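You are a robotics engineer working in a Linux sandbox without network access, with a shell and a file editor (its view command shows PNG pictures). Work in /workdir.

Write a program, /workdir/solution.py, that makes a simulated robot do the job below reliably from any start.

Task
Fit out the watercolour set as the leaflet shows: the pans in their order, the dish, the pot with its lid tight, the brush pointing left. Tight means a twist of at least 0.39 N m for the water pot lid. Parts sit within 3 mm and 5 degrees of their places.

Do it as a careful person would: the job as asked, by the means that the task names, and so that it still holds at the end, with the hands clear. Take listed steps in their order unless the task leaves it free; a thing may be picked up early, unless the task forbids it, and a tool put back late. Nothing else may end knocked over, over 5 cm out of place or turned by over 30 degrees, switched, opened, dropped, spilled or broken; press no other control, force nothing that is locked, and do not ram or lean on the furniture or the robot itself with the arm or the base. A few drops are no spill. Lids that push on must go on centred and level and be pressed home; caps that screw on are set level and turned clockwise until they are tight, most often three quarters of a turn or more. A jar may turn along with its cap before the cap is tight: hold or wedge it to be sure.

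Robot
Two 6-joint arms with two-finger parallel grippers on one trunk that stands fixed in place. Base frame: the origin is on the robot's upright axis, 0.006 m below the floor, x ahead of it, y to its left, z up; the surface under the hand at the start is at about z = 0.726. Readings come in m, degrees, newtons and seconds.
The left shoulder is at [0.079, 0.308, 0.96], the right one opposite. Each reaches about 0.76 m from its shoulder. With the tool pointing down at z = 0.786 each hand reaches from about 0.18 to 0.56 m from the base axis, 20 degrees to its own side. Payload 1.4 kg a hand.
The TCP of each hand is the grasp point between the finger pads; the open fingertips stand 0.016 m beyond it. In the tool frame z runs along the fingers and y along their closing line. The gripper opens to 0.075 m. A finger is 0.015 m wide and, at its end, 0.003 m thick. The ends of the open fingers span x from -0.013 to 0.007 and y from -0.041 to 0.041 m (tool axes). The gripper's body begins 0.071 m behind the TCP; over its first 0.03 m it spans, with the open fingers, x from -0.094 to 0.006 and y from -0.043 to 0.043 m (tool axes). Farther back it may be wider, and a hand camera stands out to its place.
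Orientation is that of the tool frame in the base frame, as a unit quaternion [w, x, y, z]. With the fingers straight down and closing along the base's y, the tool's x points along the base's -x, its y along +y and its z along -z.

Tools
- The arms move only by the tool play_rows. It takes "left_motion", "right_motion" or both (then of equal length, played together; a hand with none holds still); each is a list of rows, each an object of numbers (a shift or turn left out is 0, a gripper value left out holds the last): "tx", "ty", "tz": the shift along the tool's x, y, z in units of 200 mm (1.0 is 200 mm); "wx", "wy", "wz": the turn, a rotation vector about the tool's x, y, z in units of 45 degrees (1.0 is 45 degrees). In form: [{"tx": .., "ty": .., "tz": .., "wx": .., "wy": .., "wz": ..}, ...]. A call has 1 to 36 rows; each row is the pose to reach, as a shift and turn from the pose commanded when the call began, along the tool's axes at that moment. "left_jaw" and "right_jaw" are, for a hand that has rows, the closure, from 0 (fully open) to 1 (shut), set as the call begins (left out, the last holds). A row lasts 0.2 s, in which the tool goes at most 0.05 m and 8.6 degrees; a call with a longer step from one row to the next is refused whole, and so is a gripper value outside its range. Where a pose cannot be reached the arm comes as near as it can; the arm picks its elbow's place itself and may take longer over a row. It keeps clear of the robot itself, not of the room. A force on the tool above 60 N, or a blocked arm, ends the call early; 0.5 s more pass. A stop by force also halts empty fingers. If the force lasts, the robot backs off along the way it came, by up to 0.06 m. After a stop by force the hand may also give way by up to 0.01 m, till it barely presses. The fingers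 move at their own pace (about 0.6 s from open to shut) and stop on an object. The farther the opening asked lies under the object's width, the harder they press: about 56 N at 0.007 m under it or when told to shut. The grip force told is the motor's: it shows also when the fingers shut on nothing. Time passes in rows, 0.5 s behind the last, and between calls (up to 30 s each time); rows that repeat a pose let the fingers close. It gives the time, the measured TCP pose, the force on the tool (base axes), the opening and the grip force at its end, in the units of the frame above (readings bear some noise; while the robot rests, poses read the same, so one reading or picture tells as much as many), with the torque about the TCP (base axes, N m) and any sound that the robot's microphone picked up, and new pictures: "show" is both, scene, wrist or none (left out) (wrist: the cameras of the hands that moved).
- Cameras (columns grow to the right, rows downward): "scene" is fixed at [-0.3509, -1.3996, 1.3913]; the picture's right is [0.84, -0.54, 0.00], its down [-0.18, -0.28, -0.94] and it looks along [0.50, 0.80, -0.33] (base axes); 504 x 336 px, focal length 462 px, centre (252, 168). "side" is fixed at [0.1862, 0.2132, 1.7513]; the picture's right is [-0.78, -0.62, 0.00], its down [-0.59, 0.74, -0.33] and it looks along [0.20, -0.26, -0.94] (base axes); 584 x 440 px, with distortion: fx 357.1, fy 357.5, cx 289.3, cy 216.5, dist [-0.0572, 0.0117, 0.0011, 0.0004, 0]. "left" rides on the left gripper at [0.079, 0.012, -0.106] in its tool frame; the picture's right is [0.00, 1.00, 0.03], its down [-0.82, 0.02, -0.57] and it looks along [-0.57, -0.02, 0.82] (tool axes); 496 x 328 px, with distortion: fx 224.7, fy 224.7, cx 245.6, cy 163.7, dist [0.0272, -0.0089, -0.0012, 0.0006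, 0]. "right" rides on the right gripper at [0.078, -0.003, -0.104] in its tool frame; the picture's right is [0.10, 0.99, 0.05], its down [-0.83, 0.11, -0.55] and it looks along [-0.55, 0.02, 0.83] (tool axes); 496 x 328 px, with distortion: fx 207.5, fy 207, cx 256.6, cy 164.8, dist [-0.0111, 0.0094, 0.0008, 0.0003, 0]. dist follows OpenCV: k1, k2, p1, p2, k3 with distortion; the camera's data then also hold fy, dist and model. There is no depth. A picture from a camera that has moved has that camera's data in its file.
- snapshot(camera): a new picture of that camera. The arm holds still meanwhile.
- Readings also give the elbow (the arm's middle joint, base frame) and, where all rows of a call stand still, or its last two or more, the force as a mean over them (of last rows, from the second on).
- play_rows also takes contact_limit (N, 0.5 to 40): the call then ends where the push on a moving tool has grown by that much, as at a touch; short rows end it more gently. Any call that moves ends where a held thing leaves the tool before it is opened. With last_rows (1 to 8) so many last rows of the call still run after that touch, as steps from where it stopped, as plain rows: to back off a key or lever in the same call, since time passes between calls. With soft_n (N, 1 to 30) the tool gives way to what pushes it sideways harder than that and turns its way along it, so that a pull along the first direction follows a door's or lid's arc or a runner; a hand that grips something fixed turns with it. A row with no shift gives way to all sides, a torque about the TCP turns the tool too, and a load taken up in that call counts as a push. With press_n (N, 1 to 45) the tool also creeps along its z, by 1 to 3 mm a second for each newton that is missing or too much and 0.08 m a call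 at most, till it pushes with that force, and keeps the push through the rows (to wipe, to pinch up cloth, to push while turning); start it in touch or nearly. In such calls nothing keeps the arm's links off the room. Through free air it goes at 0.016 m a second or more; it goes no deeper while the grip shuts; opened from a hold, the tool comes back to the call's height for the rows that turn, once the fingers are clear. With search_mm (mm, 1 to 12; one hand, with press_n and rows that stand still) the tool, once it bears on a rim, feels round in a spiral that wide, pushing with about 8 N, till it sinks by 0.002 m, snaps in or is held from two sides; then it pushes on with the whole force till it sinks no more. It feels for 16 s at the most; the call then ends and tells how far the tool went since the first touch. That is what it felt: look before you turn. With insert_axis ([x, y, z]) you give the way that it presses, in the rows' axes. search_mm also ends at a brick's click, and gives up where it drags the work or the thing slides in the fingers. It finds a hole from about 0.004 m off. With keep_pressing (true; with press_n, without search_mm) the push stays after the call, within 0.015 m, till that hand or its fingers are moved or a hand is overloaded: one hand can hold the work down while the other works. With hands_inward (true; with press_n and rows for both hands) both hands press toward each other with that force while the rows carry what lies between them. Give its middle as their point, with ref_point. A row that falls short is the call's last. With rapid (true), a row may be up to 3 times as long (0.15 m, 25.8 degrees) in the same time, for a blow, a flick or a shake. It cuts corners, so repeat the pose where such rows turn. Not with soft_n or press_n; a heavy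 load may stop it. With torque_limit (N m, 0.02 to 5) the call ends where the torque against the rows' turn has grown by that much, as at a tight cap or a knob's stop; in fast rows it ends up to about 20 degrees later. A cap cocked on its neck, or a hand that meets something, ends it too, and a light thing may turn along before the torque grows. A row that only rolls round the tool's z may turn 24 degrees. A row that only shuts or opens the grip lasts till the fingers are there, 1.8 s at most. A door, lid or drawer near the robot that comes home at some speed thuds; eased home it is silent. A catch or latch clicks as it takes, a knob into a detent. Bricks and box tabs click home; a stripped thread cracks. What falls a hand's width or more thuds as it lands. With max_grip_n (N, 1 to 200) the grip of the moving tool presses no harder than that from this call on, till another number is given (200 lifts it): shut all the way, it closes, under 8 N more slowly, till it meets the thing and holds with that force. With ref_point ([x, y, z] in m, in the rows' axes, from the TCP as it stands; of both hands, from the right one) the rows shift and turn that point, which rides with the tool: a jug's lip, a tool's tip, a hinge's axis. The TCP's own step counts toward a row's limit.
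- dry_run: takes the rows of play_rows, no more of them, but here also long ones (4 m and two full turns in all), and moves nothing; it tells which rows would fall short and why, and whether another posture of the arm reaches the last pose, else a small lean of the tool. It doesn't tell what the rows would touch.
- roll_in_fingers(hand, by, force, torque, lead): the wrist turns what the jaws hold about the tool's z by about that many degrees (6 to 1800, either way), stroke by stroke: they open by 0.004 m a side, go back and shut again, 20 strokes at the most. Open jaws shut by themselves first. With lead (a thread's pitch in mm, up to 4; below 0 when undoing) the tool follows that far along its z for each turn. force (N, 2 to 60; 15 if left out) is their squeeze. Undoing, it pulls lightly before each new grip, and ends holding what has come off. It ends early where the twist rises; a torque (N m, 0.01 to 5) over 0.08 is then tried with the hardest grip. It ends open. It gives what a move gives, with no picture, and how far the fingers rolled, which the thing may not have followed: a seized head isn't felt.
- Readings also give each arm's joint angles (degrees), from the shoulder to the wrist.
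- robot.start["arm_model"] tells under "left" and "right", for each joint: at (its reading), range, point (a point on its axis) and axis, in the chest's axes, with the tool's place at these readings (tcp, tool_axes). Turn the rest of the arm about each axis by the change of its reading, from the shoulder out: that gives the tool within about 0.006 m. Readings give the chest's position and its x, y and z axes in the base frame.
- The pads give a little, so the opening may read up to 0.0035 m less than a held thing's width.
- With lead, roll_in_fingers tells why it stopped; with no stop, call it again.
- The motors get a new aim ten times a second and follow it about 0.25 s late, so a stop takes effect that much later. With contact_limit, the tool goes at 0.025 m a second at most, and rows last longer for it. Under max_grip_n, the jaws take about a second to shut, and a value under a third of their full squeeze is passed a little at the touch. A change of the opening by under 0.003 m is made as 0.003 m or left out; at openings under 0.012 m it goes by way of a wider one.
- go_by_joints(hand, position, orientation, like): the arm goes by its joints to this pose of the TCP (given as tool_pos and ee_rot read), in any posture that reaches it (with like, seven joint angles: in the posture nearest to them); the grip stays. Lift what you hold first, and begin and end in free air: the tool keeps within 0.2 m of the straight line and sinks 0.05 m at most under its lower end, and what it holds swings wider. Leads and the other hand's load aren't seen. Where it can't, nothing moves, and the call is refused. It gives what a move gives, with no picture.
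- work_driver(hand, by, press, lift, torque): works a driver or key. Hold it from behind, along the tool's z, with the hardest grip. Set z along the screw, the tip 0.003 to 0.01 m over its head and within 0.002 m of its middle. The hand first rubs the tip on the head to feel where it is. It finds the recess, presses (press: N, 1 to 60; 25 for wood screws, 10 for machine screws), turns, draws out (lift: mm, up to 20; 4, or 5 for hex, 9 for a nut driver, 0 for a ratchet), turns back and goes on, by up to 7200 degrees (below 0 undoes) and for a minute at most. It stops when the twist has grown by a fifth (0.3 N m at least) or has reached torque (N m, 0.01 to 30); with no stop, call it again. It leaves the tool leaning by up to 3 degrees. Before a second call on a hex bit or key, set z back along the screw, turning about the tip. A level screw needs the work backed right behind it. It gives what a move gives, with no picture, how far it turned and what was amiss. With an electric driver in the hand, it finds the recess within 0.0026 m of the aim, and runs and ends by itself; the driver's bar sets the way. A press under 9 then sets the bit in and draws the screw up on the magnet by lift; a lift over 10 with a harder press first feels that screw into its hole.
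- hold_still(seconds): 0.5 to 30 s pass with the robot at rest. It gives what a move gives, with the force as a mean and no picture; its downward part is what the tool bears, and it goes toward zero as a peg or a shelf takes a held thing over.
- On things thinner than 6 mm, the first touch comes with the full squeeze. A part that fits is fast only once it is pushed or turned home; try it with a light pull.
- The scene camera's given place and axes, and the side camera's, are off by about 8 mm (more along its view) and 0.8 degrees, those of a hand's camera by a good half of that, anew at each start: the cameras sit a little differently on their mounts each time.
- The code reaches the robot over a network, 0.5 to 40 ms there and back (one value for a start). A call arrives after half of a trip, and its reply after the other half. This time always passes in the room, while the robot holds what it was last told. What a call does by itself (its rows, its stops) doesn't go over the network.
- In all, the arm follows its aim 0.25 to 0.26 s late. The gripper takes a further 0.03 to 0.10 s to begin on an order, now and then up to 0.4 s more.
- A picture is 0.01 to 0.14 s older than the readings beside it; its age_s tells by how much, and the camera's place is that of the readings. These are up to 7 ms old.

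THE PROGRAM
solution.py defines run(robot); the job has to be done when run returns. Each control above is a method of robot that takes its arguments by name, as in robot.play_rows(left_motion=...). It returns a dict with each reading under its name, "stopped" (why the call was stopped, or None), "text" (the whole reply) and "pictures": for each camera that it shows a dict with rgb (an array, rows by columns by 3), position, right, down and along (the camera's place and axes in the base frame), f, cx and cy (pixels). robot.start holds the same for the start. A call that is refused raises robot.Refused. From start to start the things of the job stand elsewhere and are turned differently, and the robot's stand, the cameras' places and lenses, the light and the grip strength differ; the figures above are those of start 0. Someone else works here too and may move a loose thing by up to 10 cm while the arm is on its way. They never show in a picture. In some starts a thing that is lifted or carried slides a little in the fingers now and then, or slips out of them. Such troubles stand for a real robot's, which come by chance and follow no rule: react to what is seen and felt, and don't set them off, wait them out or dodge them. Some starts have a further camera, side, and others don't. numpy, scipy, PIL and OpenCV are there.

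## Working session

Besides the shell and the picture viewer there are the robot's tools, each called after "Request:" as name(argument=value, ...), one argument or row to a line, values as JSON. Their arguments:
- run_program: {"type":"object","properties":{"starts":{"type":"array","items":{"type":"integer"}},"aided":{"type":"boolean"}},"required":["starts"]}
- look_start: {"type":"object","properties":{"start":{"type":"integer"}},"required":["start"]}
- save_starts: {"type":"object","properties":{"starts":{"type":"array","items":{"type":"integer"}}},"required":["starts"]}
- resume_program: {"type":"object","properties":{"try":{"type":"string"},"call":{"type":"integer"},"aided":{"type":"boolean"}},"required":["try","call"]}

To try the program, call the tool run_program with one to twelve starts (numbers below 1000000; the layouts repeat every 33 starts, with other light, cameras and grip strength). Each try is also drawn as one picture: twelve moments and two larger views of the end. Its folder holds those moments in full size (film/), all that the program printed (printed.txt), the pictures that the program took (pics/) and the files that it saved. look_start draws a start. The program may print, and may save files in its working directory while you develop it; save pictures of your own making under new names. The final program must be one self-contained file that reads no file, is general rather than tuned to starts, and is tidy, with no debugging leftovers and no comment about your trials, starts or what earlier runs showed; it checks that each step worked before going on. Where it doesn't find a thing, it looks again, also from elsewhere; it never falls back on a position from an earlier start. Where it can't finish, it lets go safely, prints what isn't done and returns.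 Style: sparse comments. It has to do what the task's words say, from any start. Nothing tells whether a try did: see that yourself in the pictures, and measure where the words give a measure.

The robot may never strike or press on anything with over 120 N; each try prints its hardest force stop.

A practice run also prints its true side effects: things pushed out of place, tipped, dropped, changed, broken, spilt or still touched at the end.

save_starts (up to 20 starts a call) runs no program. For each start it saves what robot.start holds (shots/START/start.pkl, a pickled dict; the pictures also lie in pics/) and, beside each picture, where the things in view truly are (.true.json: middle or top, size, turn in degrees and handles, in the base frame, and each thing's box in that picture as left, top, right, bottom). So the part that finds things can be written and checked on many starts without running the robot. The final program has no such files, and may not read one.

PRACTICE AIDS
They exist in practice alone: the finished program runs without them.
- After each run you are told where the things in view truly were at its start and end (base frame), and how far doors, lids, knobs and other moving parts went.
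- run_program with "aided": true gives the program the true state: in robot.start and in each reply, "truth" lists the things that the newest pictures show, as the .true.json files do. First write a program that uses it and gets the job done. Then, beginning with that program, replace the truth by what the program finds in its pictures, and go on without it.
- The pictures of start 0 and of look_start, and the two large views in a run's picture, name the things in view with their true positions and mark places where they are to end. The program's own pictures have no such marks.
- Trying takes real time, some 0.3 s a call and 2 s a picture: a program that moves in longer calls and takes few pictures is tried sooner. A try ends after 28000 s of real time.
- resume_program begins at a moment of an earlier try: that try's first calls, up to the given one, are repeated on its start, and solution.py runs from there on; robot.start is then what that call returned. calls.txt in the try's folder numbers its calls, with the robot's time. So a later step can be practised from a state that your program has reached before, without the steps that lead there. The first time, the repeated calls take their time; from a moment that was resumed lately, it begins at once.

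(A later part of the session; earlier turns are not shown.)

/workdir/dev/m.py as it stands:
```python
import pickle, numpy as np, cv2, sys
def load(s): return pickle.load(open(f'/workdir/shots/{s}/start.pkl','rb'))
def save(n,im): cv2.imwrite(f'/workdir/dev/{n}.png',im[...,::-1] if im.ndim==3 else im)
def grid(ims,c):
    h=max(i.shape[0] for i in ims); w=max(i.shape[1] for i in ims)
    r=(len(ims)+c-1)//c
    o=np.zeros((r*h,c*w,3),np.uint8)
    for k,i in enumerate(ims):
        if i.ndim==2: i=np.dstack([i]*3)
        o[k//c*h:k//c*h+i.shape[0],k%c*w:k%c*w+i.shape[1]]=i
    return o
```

View /workdir/dev/a.png

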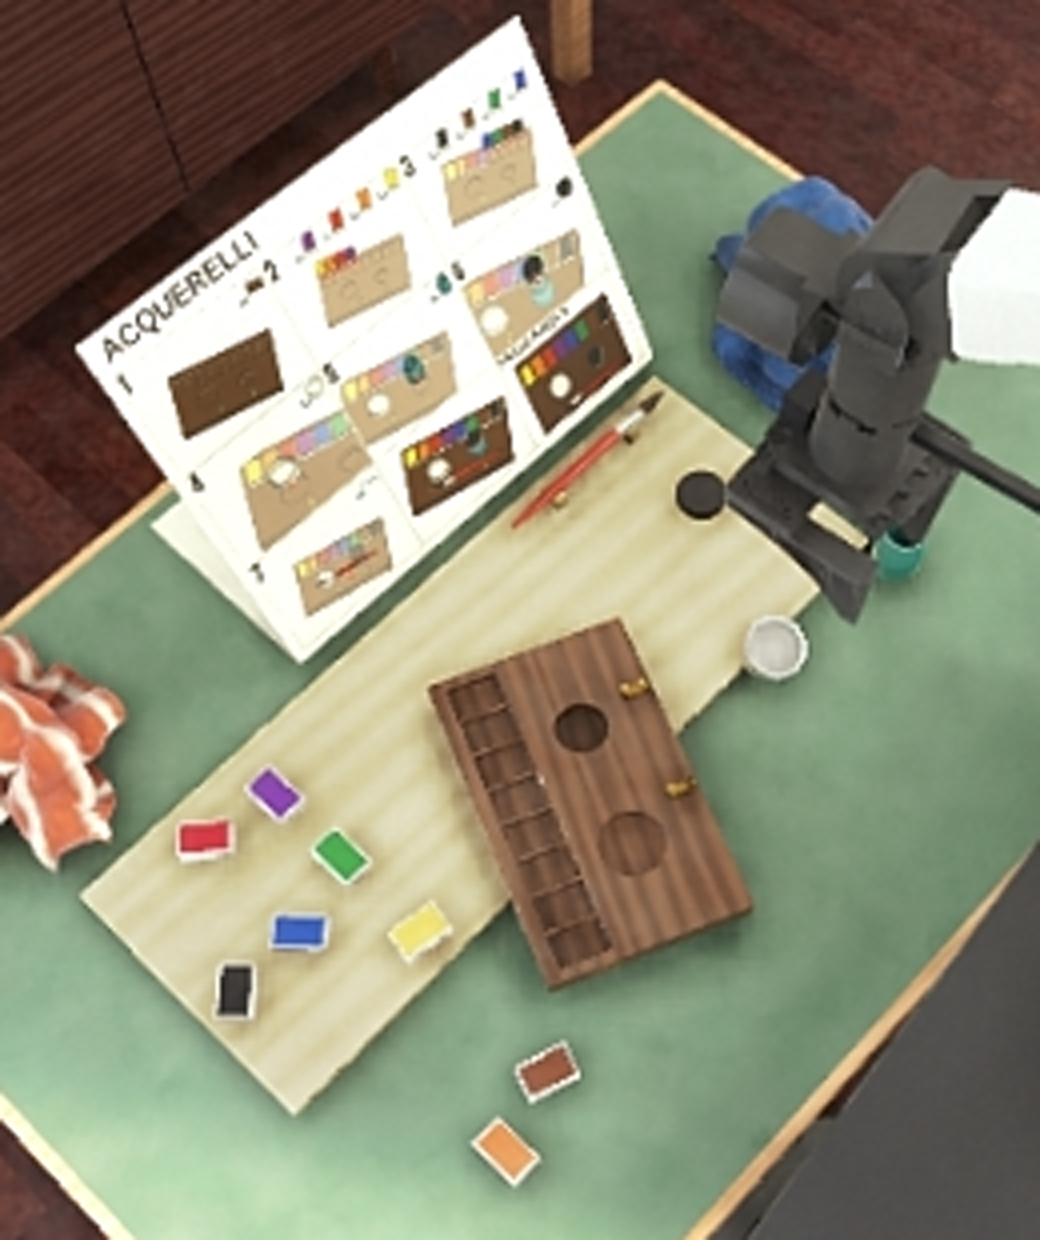

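View /workdir/dev/b.png

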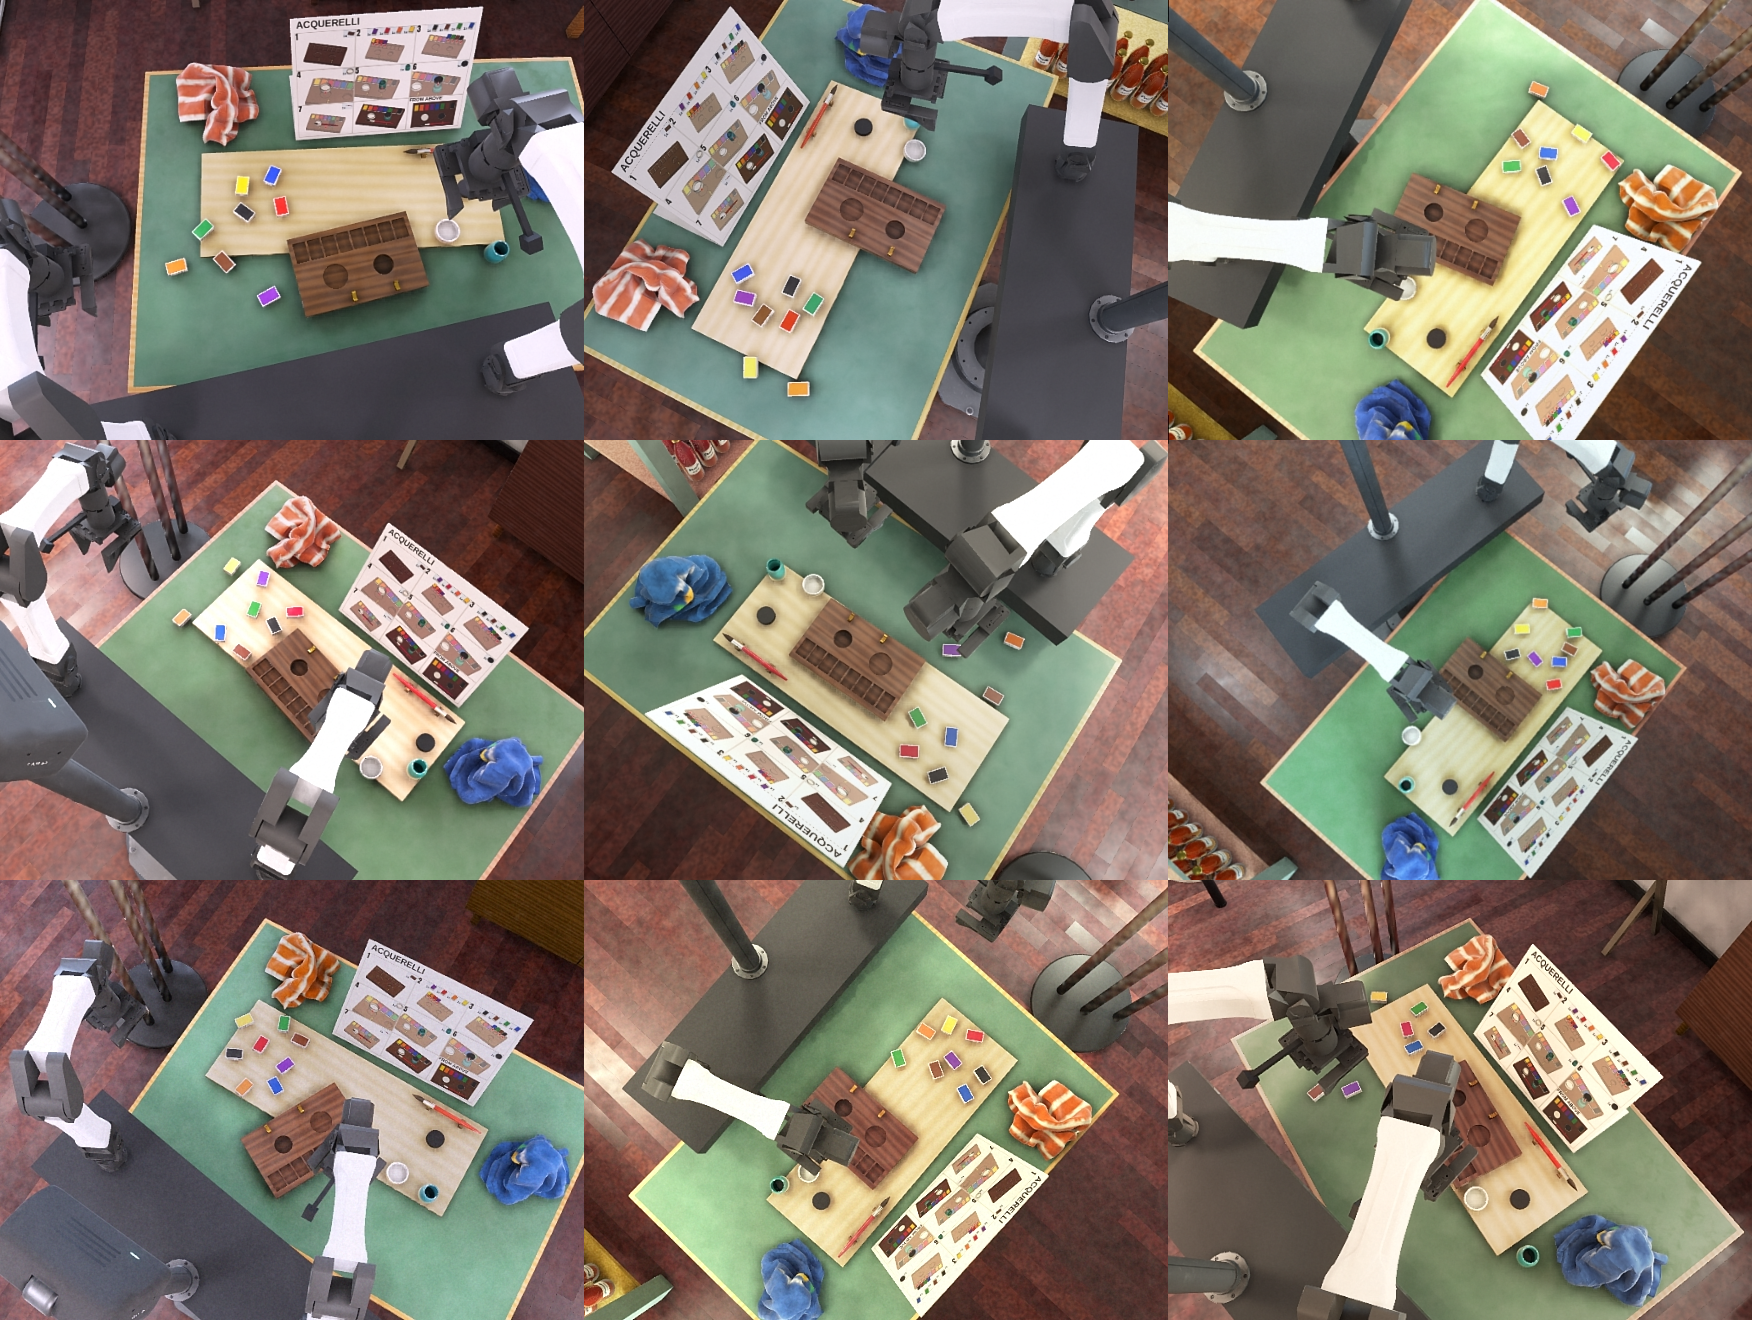

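View /workdir/dev/c.png

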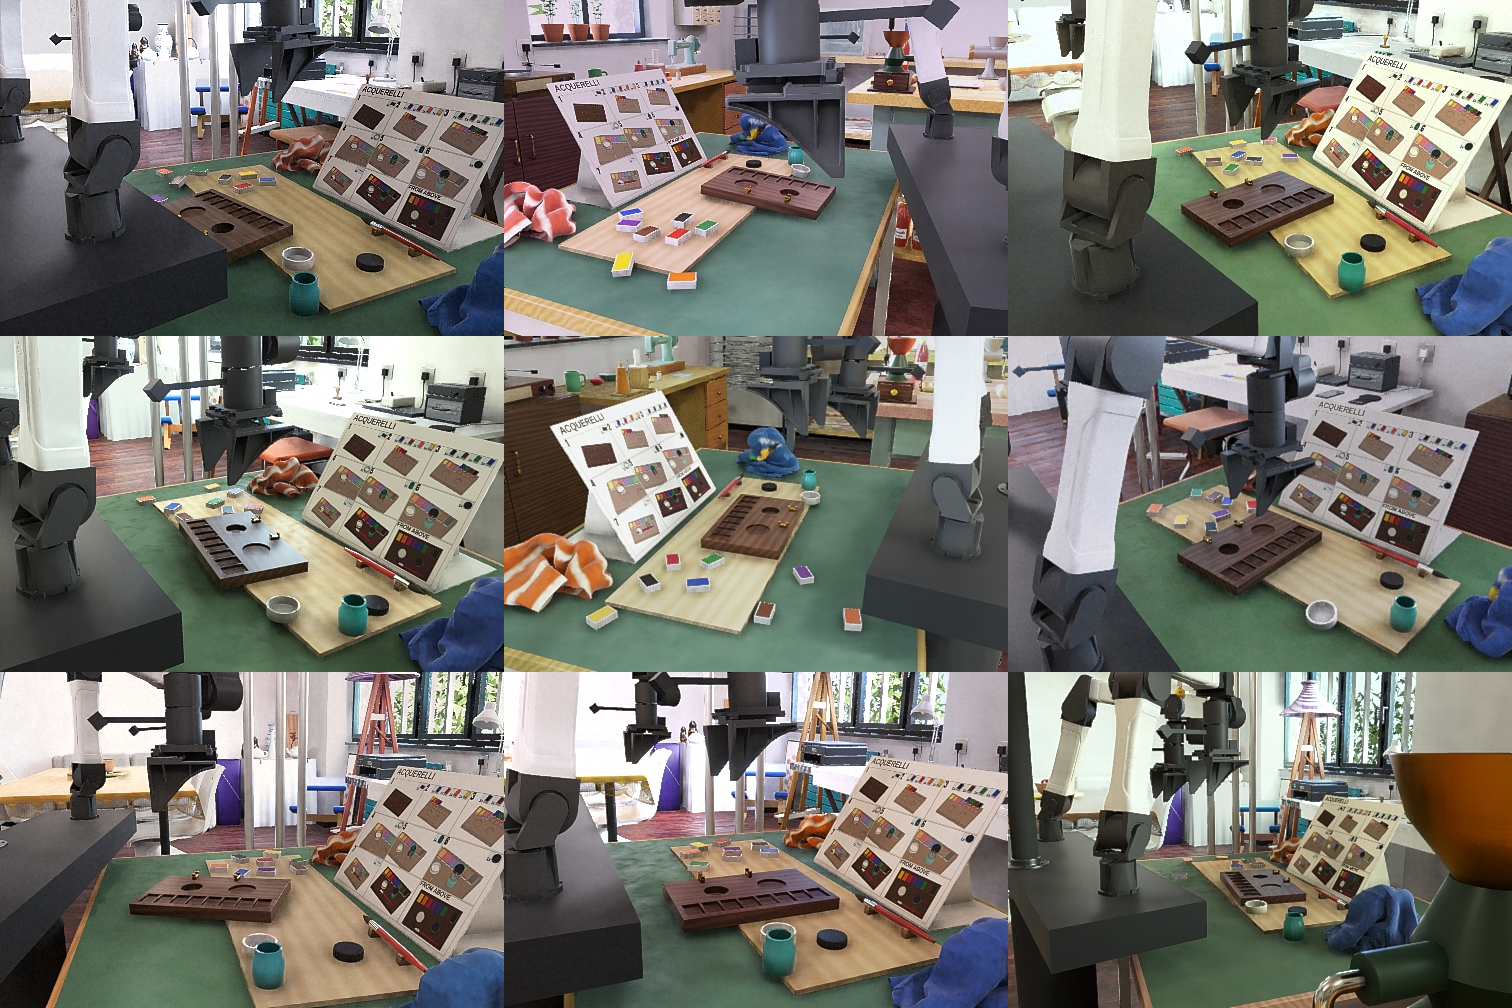

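```bash
cd /workdir/dev; cat >> m.py <<'E'
import json,glob
def truth(s):
    T={}
    for f in glob.glob(f'/workdir/shots/{s}/pics/*.true.json'):
        for t in json.load(open(f))['things']: T[t['name']]=t
    return T
E
python3 -c "
from m import *
for n in ['walnut paint holder','mixing dish','water pot','water pot lid','red paint brush','watercolour work board']:
    print(n)
    for s in range(20):
        t=truth(s).get(n)
        if t: print(' ',s,t['centre'],t['size'],t['yaw'],t['tilt'],t['foot_top_z'])
for s in range(20):
    T=truth(s)
    print(s,[t['size'] for n,t in T.items() if n.endswith('pan')][0],' '.join('%.2f,%.2f%s'%(t['centre'][0],t['centre'][1],'/T%d'%t['tilt'] if t['tilt'] else '') for n,t in T.items() if n.endswith('pan')))
print({n for s in range(20) for n in truth(s)})
"
```

```text
walnut paint holder
  0 [0.452, -0.096, 0.752] [0.259, 0.163, 0.033] -30.0 0 [0.735, 0.768]
  1 [0.335, -0.125, 0.745] [0.264, 0.166, 0.034] -88.0 4 [0.722, 0.769]
  2 [0.442, -0.15, 0.754] [0.269, 0.169, 0.035] 168.0 4 [0.728, 0.78]
  3 [0.447, -0.086, 0.745] [0.262, 0.165, 0.034] -180.0 0 [0.728, 0.762]
  4 [0.432, -0.092, 0.736] [0.271, 0.17, 0.035] 81.0 0 [0.719, 0.754]
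  5 [0.466, 0.124, 0.744] [0.262, 0.165, 0.034] -82.0 0 [0.727, 0.761]
  6 [0.497, -0.059, 0.756] [0.279, 0.175, 0.036] -168.0 0 [0.738, 0.774]
  7 [0.39, -0.005, 0.755] [0.277, 0.174, 0.036] 160.0 3 [0.729, 0.781]
  8 [0.404, -0.146, 0.753] [0.28, 0.176, 0.036] 178.0 0 [0.735, 0.771]
  9 [0.51, -0.08, 0.754] [0.269, 0.169, 0.035] 71.0 0 [0.737, 0.772]
  10 [0.541, 0.049, 0.742] [0.277, 0.174, 0.036] 16.0 0 [0.724, 0.76]
  11 [0.524, 0.096, 0.74] [0.269, 0.169, 0.035] -97.0 0 [0.722, 0.757]
  12 [0.437, -0.014, 0.741] [0.266, 0.167, 0.034] 171.0 0 [0.723, 0.758]
  13 [0.375, -0.161, 0.756] [0.275, 0.173, 0.035] -12.0 0 [0.739, 0.774]
  14 [0.429, 0.032, 0.744] [0.271, 0.17, 0.035] -98.0 4 [0.719, 0.769]
  15 [0.461, 0.058, 0.746] [0.275, 0.173, 0.035] -86.0 0 [0.728, 0.763]
  16 [0.405, 0.043, 0.751] [0.259, 0.163, 0.033] -18.0 0 [0.734, 0.768]
  17 [0.458, -0.148, 0.751] [0.26, 0.163, 0.033] 30.0 0 [0.734, 0.767]
  18 [0.452, 0.018, 0.745] [0.26, 0.164, 0.033] -5.0 0 [0.729, 0.762]
  19 [0.454, 0.066, 0.748] [0.279, 0.175, 0.036] -3.0 0 [0.73, 0.766]
mixing dish
  0 [0.415, -0.289, 0.741] [0.05, 0.05, 0.017] -68.0 16 [0.724, 0.758]
  1 [0.362, -0.333, 0.739] [0.051, 0.051, 0.017] -116.0 0 [0.73, 0.747]
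  2 [0.389, -0.326, 0.742] [0.052, 0.052, 0.017] 179.0 12 [0.727, 0.757]
  3 [0.404, -0.247, 0.736] [0.051, 0.051, 0.017] 113.0 0 [0.728, 0.745]
  4 [0.376, -0.325, 0.727] [0.052, 0.052, 0.017] 108.0 0 [0.719, 0.736]
  5 [0.407, -0.073, 0.736] [0.051, 0.051, 0.017] 120.0 0 [0.727, 0.744]
  6 [0.467, -0.313, 0.744] [0.054, 0.054, 0.018] -101.0 14 [0.726, 0.761]
  7 [0.465, -0.231, 0.746] [0.053, 0.053, 0.018] -127.0 0 [0.737, 0.755]
  8 [0.385, -0.308, 0.744] [0.054, 0.054, 0.018] -127.0 0 [0.735, 0.753]
  9 [0.4, -0.227, 0.746] [0.052, 0.052, 0.017] 115.0 0 [0.737, 0.754]
  10 [0.53, -0.233, 0.733] [0.053, 0.053, 0.018] -30.0 0 [0.724, 0.742]
  11 [0.441, -0.075, 0.731] [0.052, 0.052, 0.017] -33.0 0 [0.722, 0.74]
  12 [0.413, -0.137, 0.732] [0.051, 0.051, 0.017] 111.0 0 [0.723, 0.741]
  13 [0.35, -0.349, 0.748] [0.053, 0.053, 0.018] -101.0 0 [0.739, 0.756]
  14 [0.455, -0.201, 0.736] [0.052, 0.052, 0.017] -166.0 0 [0.727, 0.745]
  15 [0.405, -0.176, 0.737] [0.053, 0.053, 0.018] 83.0 0 [0.728, 0.746]
  16 [0.492, -0.13, 0.743] [0.05, 0.05, 0.017] -168.0 0 [0.734, 0.751]
  17 [0.444, -0.358, 0.742] [0.05, 0.05, 0.017] 143.0 0 [0.734, 0.751]
  18 [0.416, -0.187, 0.737] [0.05, 0.05, 0.017] -59.0 0 [0.729, 0.745]
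  19 [0.445, -0.102, 0.739] [0.054, 0.054, 0.018] -27.0 0 [0.73, 0.748]
water pot
  0 [0.386, -0.424, 0.75] [0.041, 0.041, 0.046] -176.0 0 [0.726, 0.773]
  1 [0.295, -0.422, 0.745] [0.042, 0.042, 0.047] 32.0 0 [0.722, 0.769]
  2 [0.409, -0.401, 0.761] [0.042, 0.042, 0.048] -54.0 0 [0.737, 0.785]
  3 [0.398, -0.365, 0.751] [0.041, 0.041, 0.047] -120.0 0 [0.728, 0.775]
  4 [0.44, -0.409, 0.743] [0.043, 0.043, 0.048] 57.0 0 [0.719, 0.767]
  5 [0.441, -0.16, 0.751] [0.041, 0.041, 0.047] -3.0 0 [0.727, 0.774]
  6 [0.567, -0.408, 0.763] [0.044, 0.044, 0.05] -12.0 0 [0.738, 0.788]
  7 [0.47, -0.319, 0.762] [0.043, 0.043, 0.049] -146.0 0 [0.737, 0.787]
  8 [0.35, -0.38, 0.76] [0.044, 0.044, 0.05] -59.0 0 [0.735, 0.785]
  9 [0.387, -0.387, 0.752] [0.042, 0.042, 0.048] -86.0 0 [0.728, 0.776]
  10 [0.533, -0.307, 0.749] [0.044, 0.044, 0.05] 172.0 0 [0.724, 0.774]
  11 [0.426, -0.187, 0.746] [0.042, 0.042, 0.048] 63.0 0 [0.722, 0.77]
  12 [0.429, -0.261, 0.747] [0.042, 0.042, 0.047] 31.0 0 [0.723, 0.771]
  13 [0.198, -0.402, 0.754] [0.043, 0.043, 0.049] 81.0 0 [0.73, 0.779]
  14 [0.465, -0.285, 0.752] [0.043, 0.043, 0.048] 177.0 0 [0.727, 0.776]
  15 [0.311, -0.229, 0.744] [0.043, 0.043, 0.049] 140.0 0 [0.719, 0.768]
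  16 [0.343, -0.262, 0.749] [0.041, 0.041, 0.046] -36.0 0 [0.726, 0.772]
  17 [0.456, -0.473, 0.749] [0.041, 0.041, 0.046] -125.0 0 [0.725, 0.772]
  18 [0.306, -0.266, 0.743] [0.041, 0.041, 0.046] -124.0 0 [0.72, 0.767]
  19 [0.451, -0.225, 0.755] [0.044, 0.044, 0.05] -7.0 0 [0.73, 0.779]
water pot lid
  0 [0.546, -0.369, 0.741] [0.042, 0.042, 0.012] 166.0 0 [0.735, 0.747]
  1 [0.45, -0.408, 0.736] [0.042, 0.042, 0.012] 64.0 0 [0.73, 0.742]
  2 [0.52, -0.362, 0.743] [0.043, 0.043, 0.012] -36.0 0 [0.737, 0.75]
  3 [0.511, -0.32, 0.734] [0.042, 0.042, 0.012] 129.0 0 [0.728, 0.74]
  4 [0.508, -0.388, 0.725] [0.044, 0.044, 0.013] 16.0 0 [0.719, 0.731]
  5 [0.534, -0.103, 0.733] [0.042, 0.042, 0.012] 109.0 0 [0.727, 0.739]
  6 [0.649, -0.318, 0.744] [0.045, 0.045, 0.013] -94.0 0 [0.738, 0.751]
  7 [0.595, -0.255, 0.744] [0.044, 0.044, 0.013] 150.0 0 [0.737, 0.75]
  8 [0.457, -0.344, 0.742] [0.045, 0.045, 0.013] 60.0 0 [0.735, 0.748]
  9 [0.468, -0.298, 0.743] [0.043, 0.043, 0.013] -77.0 0 [0.737, 0.749]
  10 [0.622, -0.266, 0.731] [0.045, 0.045, 0.013] -5.0 0 [0.724, 0.737]
  11 [0.561, -0.155, 0.729] [0.043, 0.043, 0.012] -146.0 0 [0.722, 0.735]
  12 [0.511, -0.216, 0.73] [0.043, 0.043, 0.012] -83.0 0 [0.723, 0.736]
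  13 [0.481, -0.37, 0.745] [0.044, 0.044, 0.013] -93.0 0 [0.739, 0.751]
  14 [0.538, -0.204, 0.734] [0.044, 0.044, 0.013] 44.0 0 [0.727, 0.74]
  15 [0.582, -0.185, 0.734] [0.044, 0.044, 0.013] -147.0 0 [0.728, 0.741]
  16 [0.581, -0.171, 0.74] [0.042, 0.042, 0.012] 173.0 0 [0.734, 0.746]
  17 [0.513, -0.396, 0.74] [0.042, 0.042, 0.012] 157.0 0 [0.734, 0.746]
  18 [0.484, -0.213, 0.735] [0.042, 0.042, 0.012] -165.0 0 [0.729, 0.741]
  19 [0.556, -0.183, 0.736] [0.045, 0.045, 0.013] -127.0 0 [0.73, 0.743]
red paint brush
  0 [0.638, -0.337, 0.749] [0.185, 0.011, 0.011] 85.0 0 [0.744, 0.755]
  1 [0.547, -0.384, 0.745] [0.189, 0.011, 0.011] -100.0 0 [0.74, 0.751]
  2 [0.628, -0.366, 0.752] [0.192, 0.011, 0.011] 78.0 0 [0.747, 0.758]
  3 [0.594, -0.312, 0.743] [0.187, 0.011, 0.011] -104.0 0 [0.737, 0.748]
  4 [0.593, -0.323, 0.734] [0.193, 0.011, 0.011] 88.0 0 [0.728, 0.74]
  5 [0.621, -0.05, 0.742] [0.187, 0.011, 0.011] 97.0 0 [0.737, 0.747]
  6 [0.714, -0.291, 0.754] [0.199, 0.012, 0.012] 101.0 0 [0.748, 0.759]
  7 [0.664, -0.238, 0.753] [0.198, 0.011, 0.011] -83.0 0 [0.747, 0.759]
  8 [0.583, -0.322, 0.751] [0.2, 0.012, 0.012] -91.0 0 [0.745, 0.757]
  9 [0.589, -0.284, 0.752] [0.192, 0.011, 0.011] 77.0 0 [0.747, 0.758]
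  10 [0.713, -0.201, 0.74] [0.198, 0.011, 0.011] -81.0 0 [0.734, 0.746]
  11 [0.642, -0.105, 0.738] [0.192, 0.011, 0.011] 91.0 0 [0.732, 0.743]
  12 [0.606, -0.189, 0.738] [0.19, 0.011, 0.011] -99.0 0 [0.733, 0.744]
  13 [0.571, -0.38, 0.754] [0.197, 0.011, 0.011] 83.0 0 [0.748, 0.76]
  14 [0.663, -0.18, 0.743] [0.193, 0.011, 0.011] -92.0 0 [0.737, 0.748]
  15 [0.623, -0.139, 0.743] [0.197, 0.011, 0.011] 96.0 0 [0.738, 0.749]
  16 [0.639, -0.129, 0.749] [0.185, 0.011, 0.011] -81.0 0 [0.744, 0.754]
  17 [0.633, -0.336, 0.749] [0.186, 0.011, 0.011] 86.0 0 [0.743, 0.754]
  18 [0.572, -0.235, 0.743] [0.186, 0.011, 0.011] -101.0 0 [0.738, 0.749]
  19 [0.656, -0.126, 0.745] [0.199, 0.012, 0.012] 95.0 0 [0.74, 0.751]
watercolour work board
  0 [0.561, -0.112, 0.738] [0.649, 0.241, 0.022] -95.0 0 [0.726, 0.749]
  1 [0.487, -0.149, 0.733] [0.66, 0.245, 0.023] -100.0 0 [0.722, 0.744]
  2 [0.577, -0.124, 0.74] [0.672, 0.25, 0.023] -102.0 0 [0.728, 0.752]
  3 [0.551, -0.075, 0.731] [0.655, 0.243, 0.022] -104.0 0 [0.72, 0.742]
  4 [0.499, -0.093, 0.722] [0.677, 0.251, 0.023] -92.0 0 [0.71, 0.733]
  5 [0.497, 0.156, 0.73] [0.655, 0.243, 0.022] -83.0 0 [0.719, 0.741]
  6 [0.567, -0.081, 0.741] [0.698, 0.259, 0.024] -79.0 0 [0.729, 0.753]
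  7 [0.532, -0.021, 0.74] [0.692, 0.257, 0.024] -83.0 0 [0.729, 0.752]
  8 [0.483, -0.086, 0.738] [0.7, 0.26, 0.024] -91.0 0 [0.726, 0.75]
  9 [0.543, -0.041, 0.74] [0.674, 0.25, 0.023] -103.0 0 [0.728, 0.751]
  10 [0.576, 0.014, 0.727] [0.693, 0.257, 0.024] -81.0 0 [0.715, 0.739]
  11 [0.538, 0.119, 0.725] [0.673, 0.25, 0.023] -89.0 0 [0.714, 0.737]
  12 [0.544, 0.047, 0.726] [0.665, 0.247, 0.023] -99.0 0 [0.715, 0.738]
  13 [0.499, -0.138, 0.742] [0.689, 0.256, 0.024] -97.0 0 [0.73, 0.753]
  14 [0.569, 0.05, 0.73] [0.677, 0.251, 0.023] -92.0 0 [0.719, 0.742]
  15 [0.498, 0.08, 0.731] [0.688, 0.256, 0.024] -84.0 0 [0.719, 0.743]
  16 [0.509, 0.07, 0.737] [0.648, 0.241, 0.022] -81.0 0 [0.726, 0.748]
  17 [0.552, -0.111, 0.737] [0.649, 0.241, 0.022] -94.0 0 [0.725, 0.748]
  18 [0.52, -0.002, 0.731] [0.651, 0.242, 0.022] -101.0 0 [0.72, 0.742]
  19 [0.532, 0.098, 0.733] [0.697, 0.259, 0.024] -85.0 0 [0.721, 0.745]
0 [0.026, 0.041, 0.013] 0.48,0.06 0.33,0.15 0.66,0.11 0.64,0.05 0.55,0.12 0.57,0.06 0.34,0.09 0.56,0.18
1 [0.026, 0.042, 0.014] 0.56,0.08 0.41,0.25 0.49,0.01 0.31,0.07 0.57,0.01 0.48,0.18 0.40,0.15/T14 0.50,0.09
2 [0.027, 0.042, 0.014] 0.62,0.23/T13 0.52,0.25 0.57,0.12 0.67,0.09 0.69,0.04 0.53,0.07 0.63,0.12 0.58,0.05
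3 [0.026, 0.041, 0.014] 0.63,0.23 0.50,0.29 0.72,0.20 0.67,0.07 0.58,0.16 0.51,0.10 0.51,0.17 0.59,0.11
4 [0.027, 0.043, 0.014] 0.57,0.28 0.38,0.28 0.57,0.07 0.59,0.19 0.41,0.17 0.51,0.15 0.40,0.10 0.51,0.08
5 [0.026, 0.041, 0.014] 0.55,0.53 0.19,0.36 0.54,0.35 0.30,0.27 0.46,0.39 0.47,0.31 0.32,0.41 0.54,0.43
6 [0.028, 0.044, 0.014] 0.42,0.14 0.40,0.23 0.61,0.10 0.52,0.11 0.57,0.16 0.53,0.25 0.56,0.21 0.47,0.07
7 [0.028, 0.043, 0.014] 0.54,0.32 0.40,0.20 0.52,0.25 0.51,0.16 0.45,0.14 0.60,0.24 0.59,0.17 0.45,0.28
8 [0.028, 0.044, 0.014] 0.42,0.22 0.39,0.17 0.49,0.24 0.49,0.15 0.57,0.10 0.38,0.07 0.47,0.10 0.57,0.17
9 [0.027, 0.042, 0.014] 0.62,0.32 0.50,0.35 0.60,0.19 0.39,0.17 0.57,0.14 0.66,0.21 0.33,0.23 0.65,0.13
10 [0.028, 0.044, 0.014] 0.52,0.27 0.38,0.39 0.58,0.30 0.37,0.16 0.61,0.20 0.44,0.28 0.63,0.27 0.54,0.18
11 [0.027, 0.042, 0.014] 0.49,0.36 0.62,0.27 0.47,0.41 0.37,0.26 0.61,0.39 0.52,0.33 0.41,0.36 0.56,0.43
12 [0.027, 0.042, 0.014] 0.70,0.40 0.54,0.40/T14 0.48,0.18 0.56,0.21 0.63,0.23 0.64,0.30 0.37,0.27 0.55,0.35
13 [0.028, 0.043, 0.014] 0.61,0.04 0.40,0.28 0.57,0.18 0.51,0.04 0.60,0.13 0.48,0.17 0.39,0.18 0.41,0.04
14 [0.027, 0.043, 0.014] 0.47,0.22 0.63,0.20 0.57,0.21 0.57,0.29 0.64,0.28 0.56,0.37 0.35,0.26 0.47,0.36
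15 [0.028, 0.043, 0.014] 0.45,0.40 0.31,0.43 0.36,0.22 0.45,0.26 0.46,0.33 0.57,0.26 0.56,0.32 0.37,0.29
16 [0.026, 0.041, 0.013] 0.56,0.32 0.32,0.41 0.38,0.28 0.29,0.24 0.49,0.36 0.45,0.23 0.47,0.30 0.52,0.26
17 [0.026, 0.041, 0.013] 0.60,0.22/T20 0.34,0.21 0.47,0.12 0.38,0.04 0.63,0.05 0.58,0.10 0.64,0.13 0.54,0.06
18 [0.026, 0.041, 0.013] 0.57,0.26 0.44,0.32/T13 0.62,0.16 0.57,0.30 0.55,0.18 0.66,0.25 0.38,0.20 0.46,0.16
19 [0.028, 0.044, 0.014] 0.59,0.36 0.57,0.28 0.53,0.42 0.37,0.26/T14 0.49,0.29 0.46,0.44 0.49,0.34 0.41,0.35
{'purple paint pan', 'yellow paint pan', 'mixing dish', 'brown paint pan', 'water pot lid', 'walnut paint holder', 'watercolour leaflet', 'water pot', 'red paint brush', 'blue paint pan', 'small blue t-shirt', 'black paint pan', 'orange paint pan', 'red paint pan', 'watercolour work board', 'green paint pan'}
```

```bash
cd /workdir/dev; python3 -c "
from m import *
im=load(1)['pictures']['side']['rgb']
save('a',cv2.resize(im[0:150,280:490],None,fx=7,fy=7,interpolation=cv2.INTER_CUBIC))
save('b',grid([load(s)['pictures']['side']['rgb'] for s in range(10,19)],3))
save('c',grid([load(s)['pictures'][h]['rgb'] for s in range(1,7) for h in ('left','right')],4))
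"
```

```text
(no output)
```

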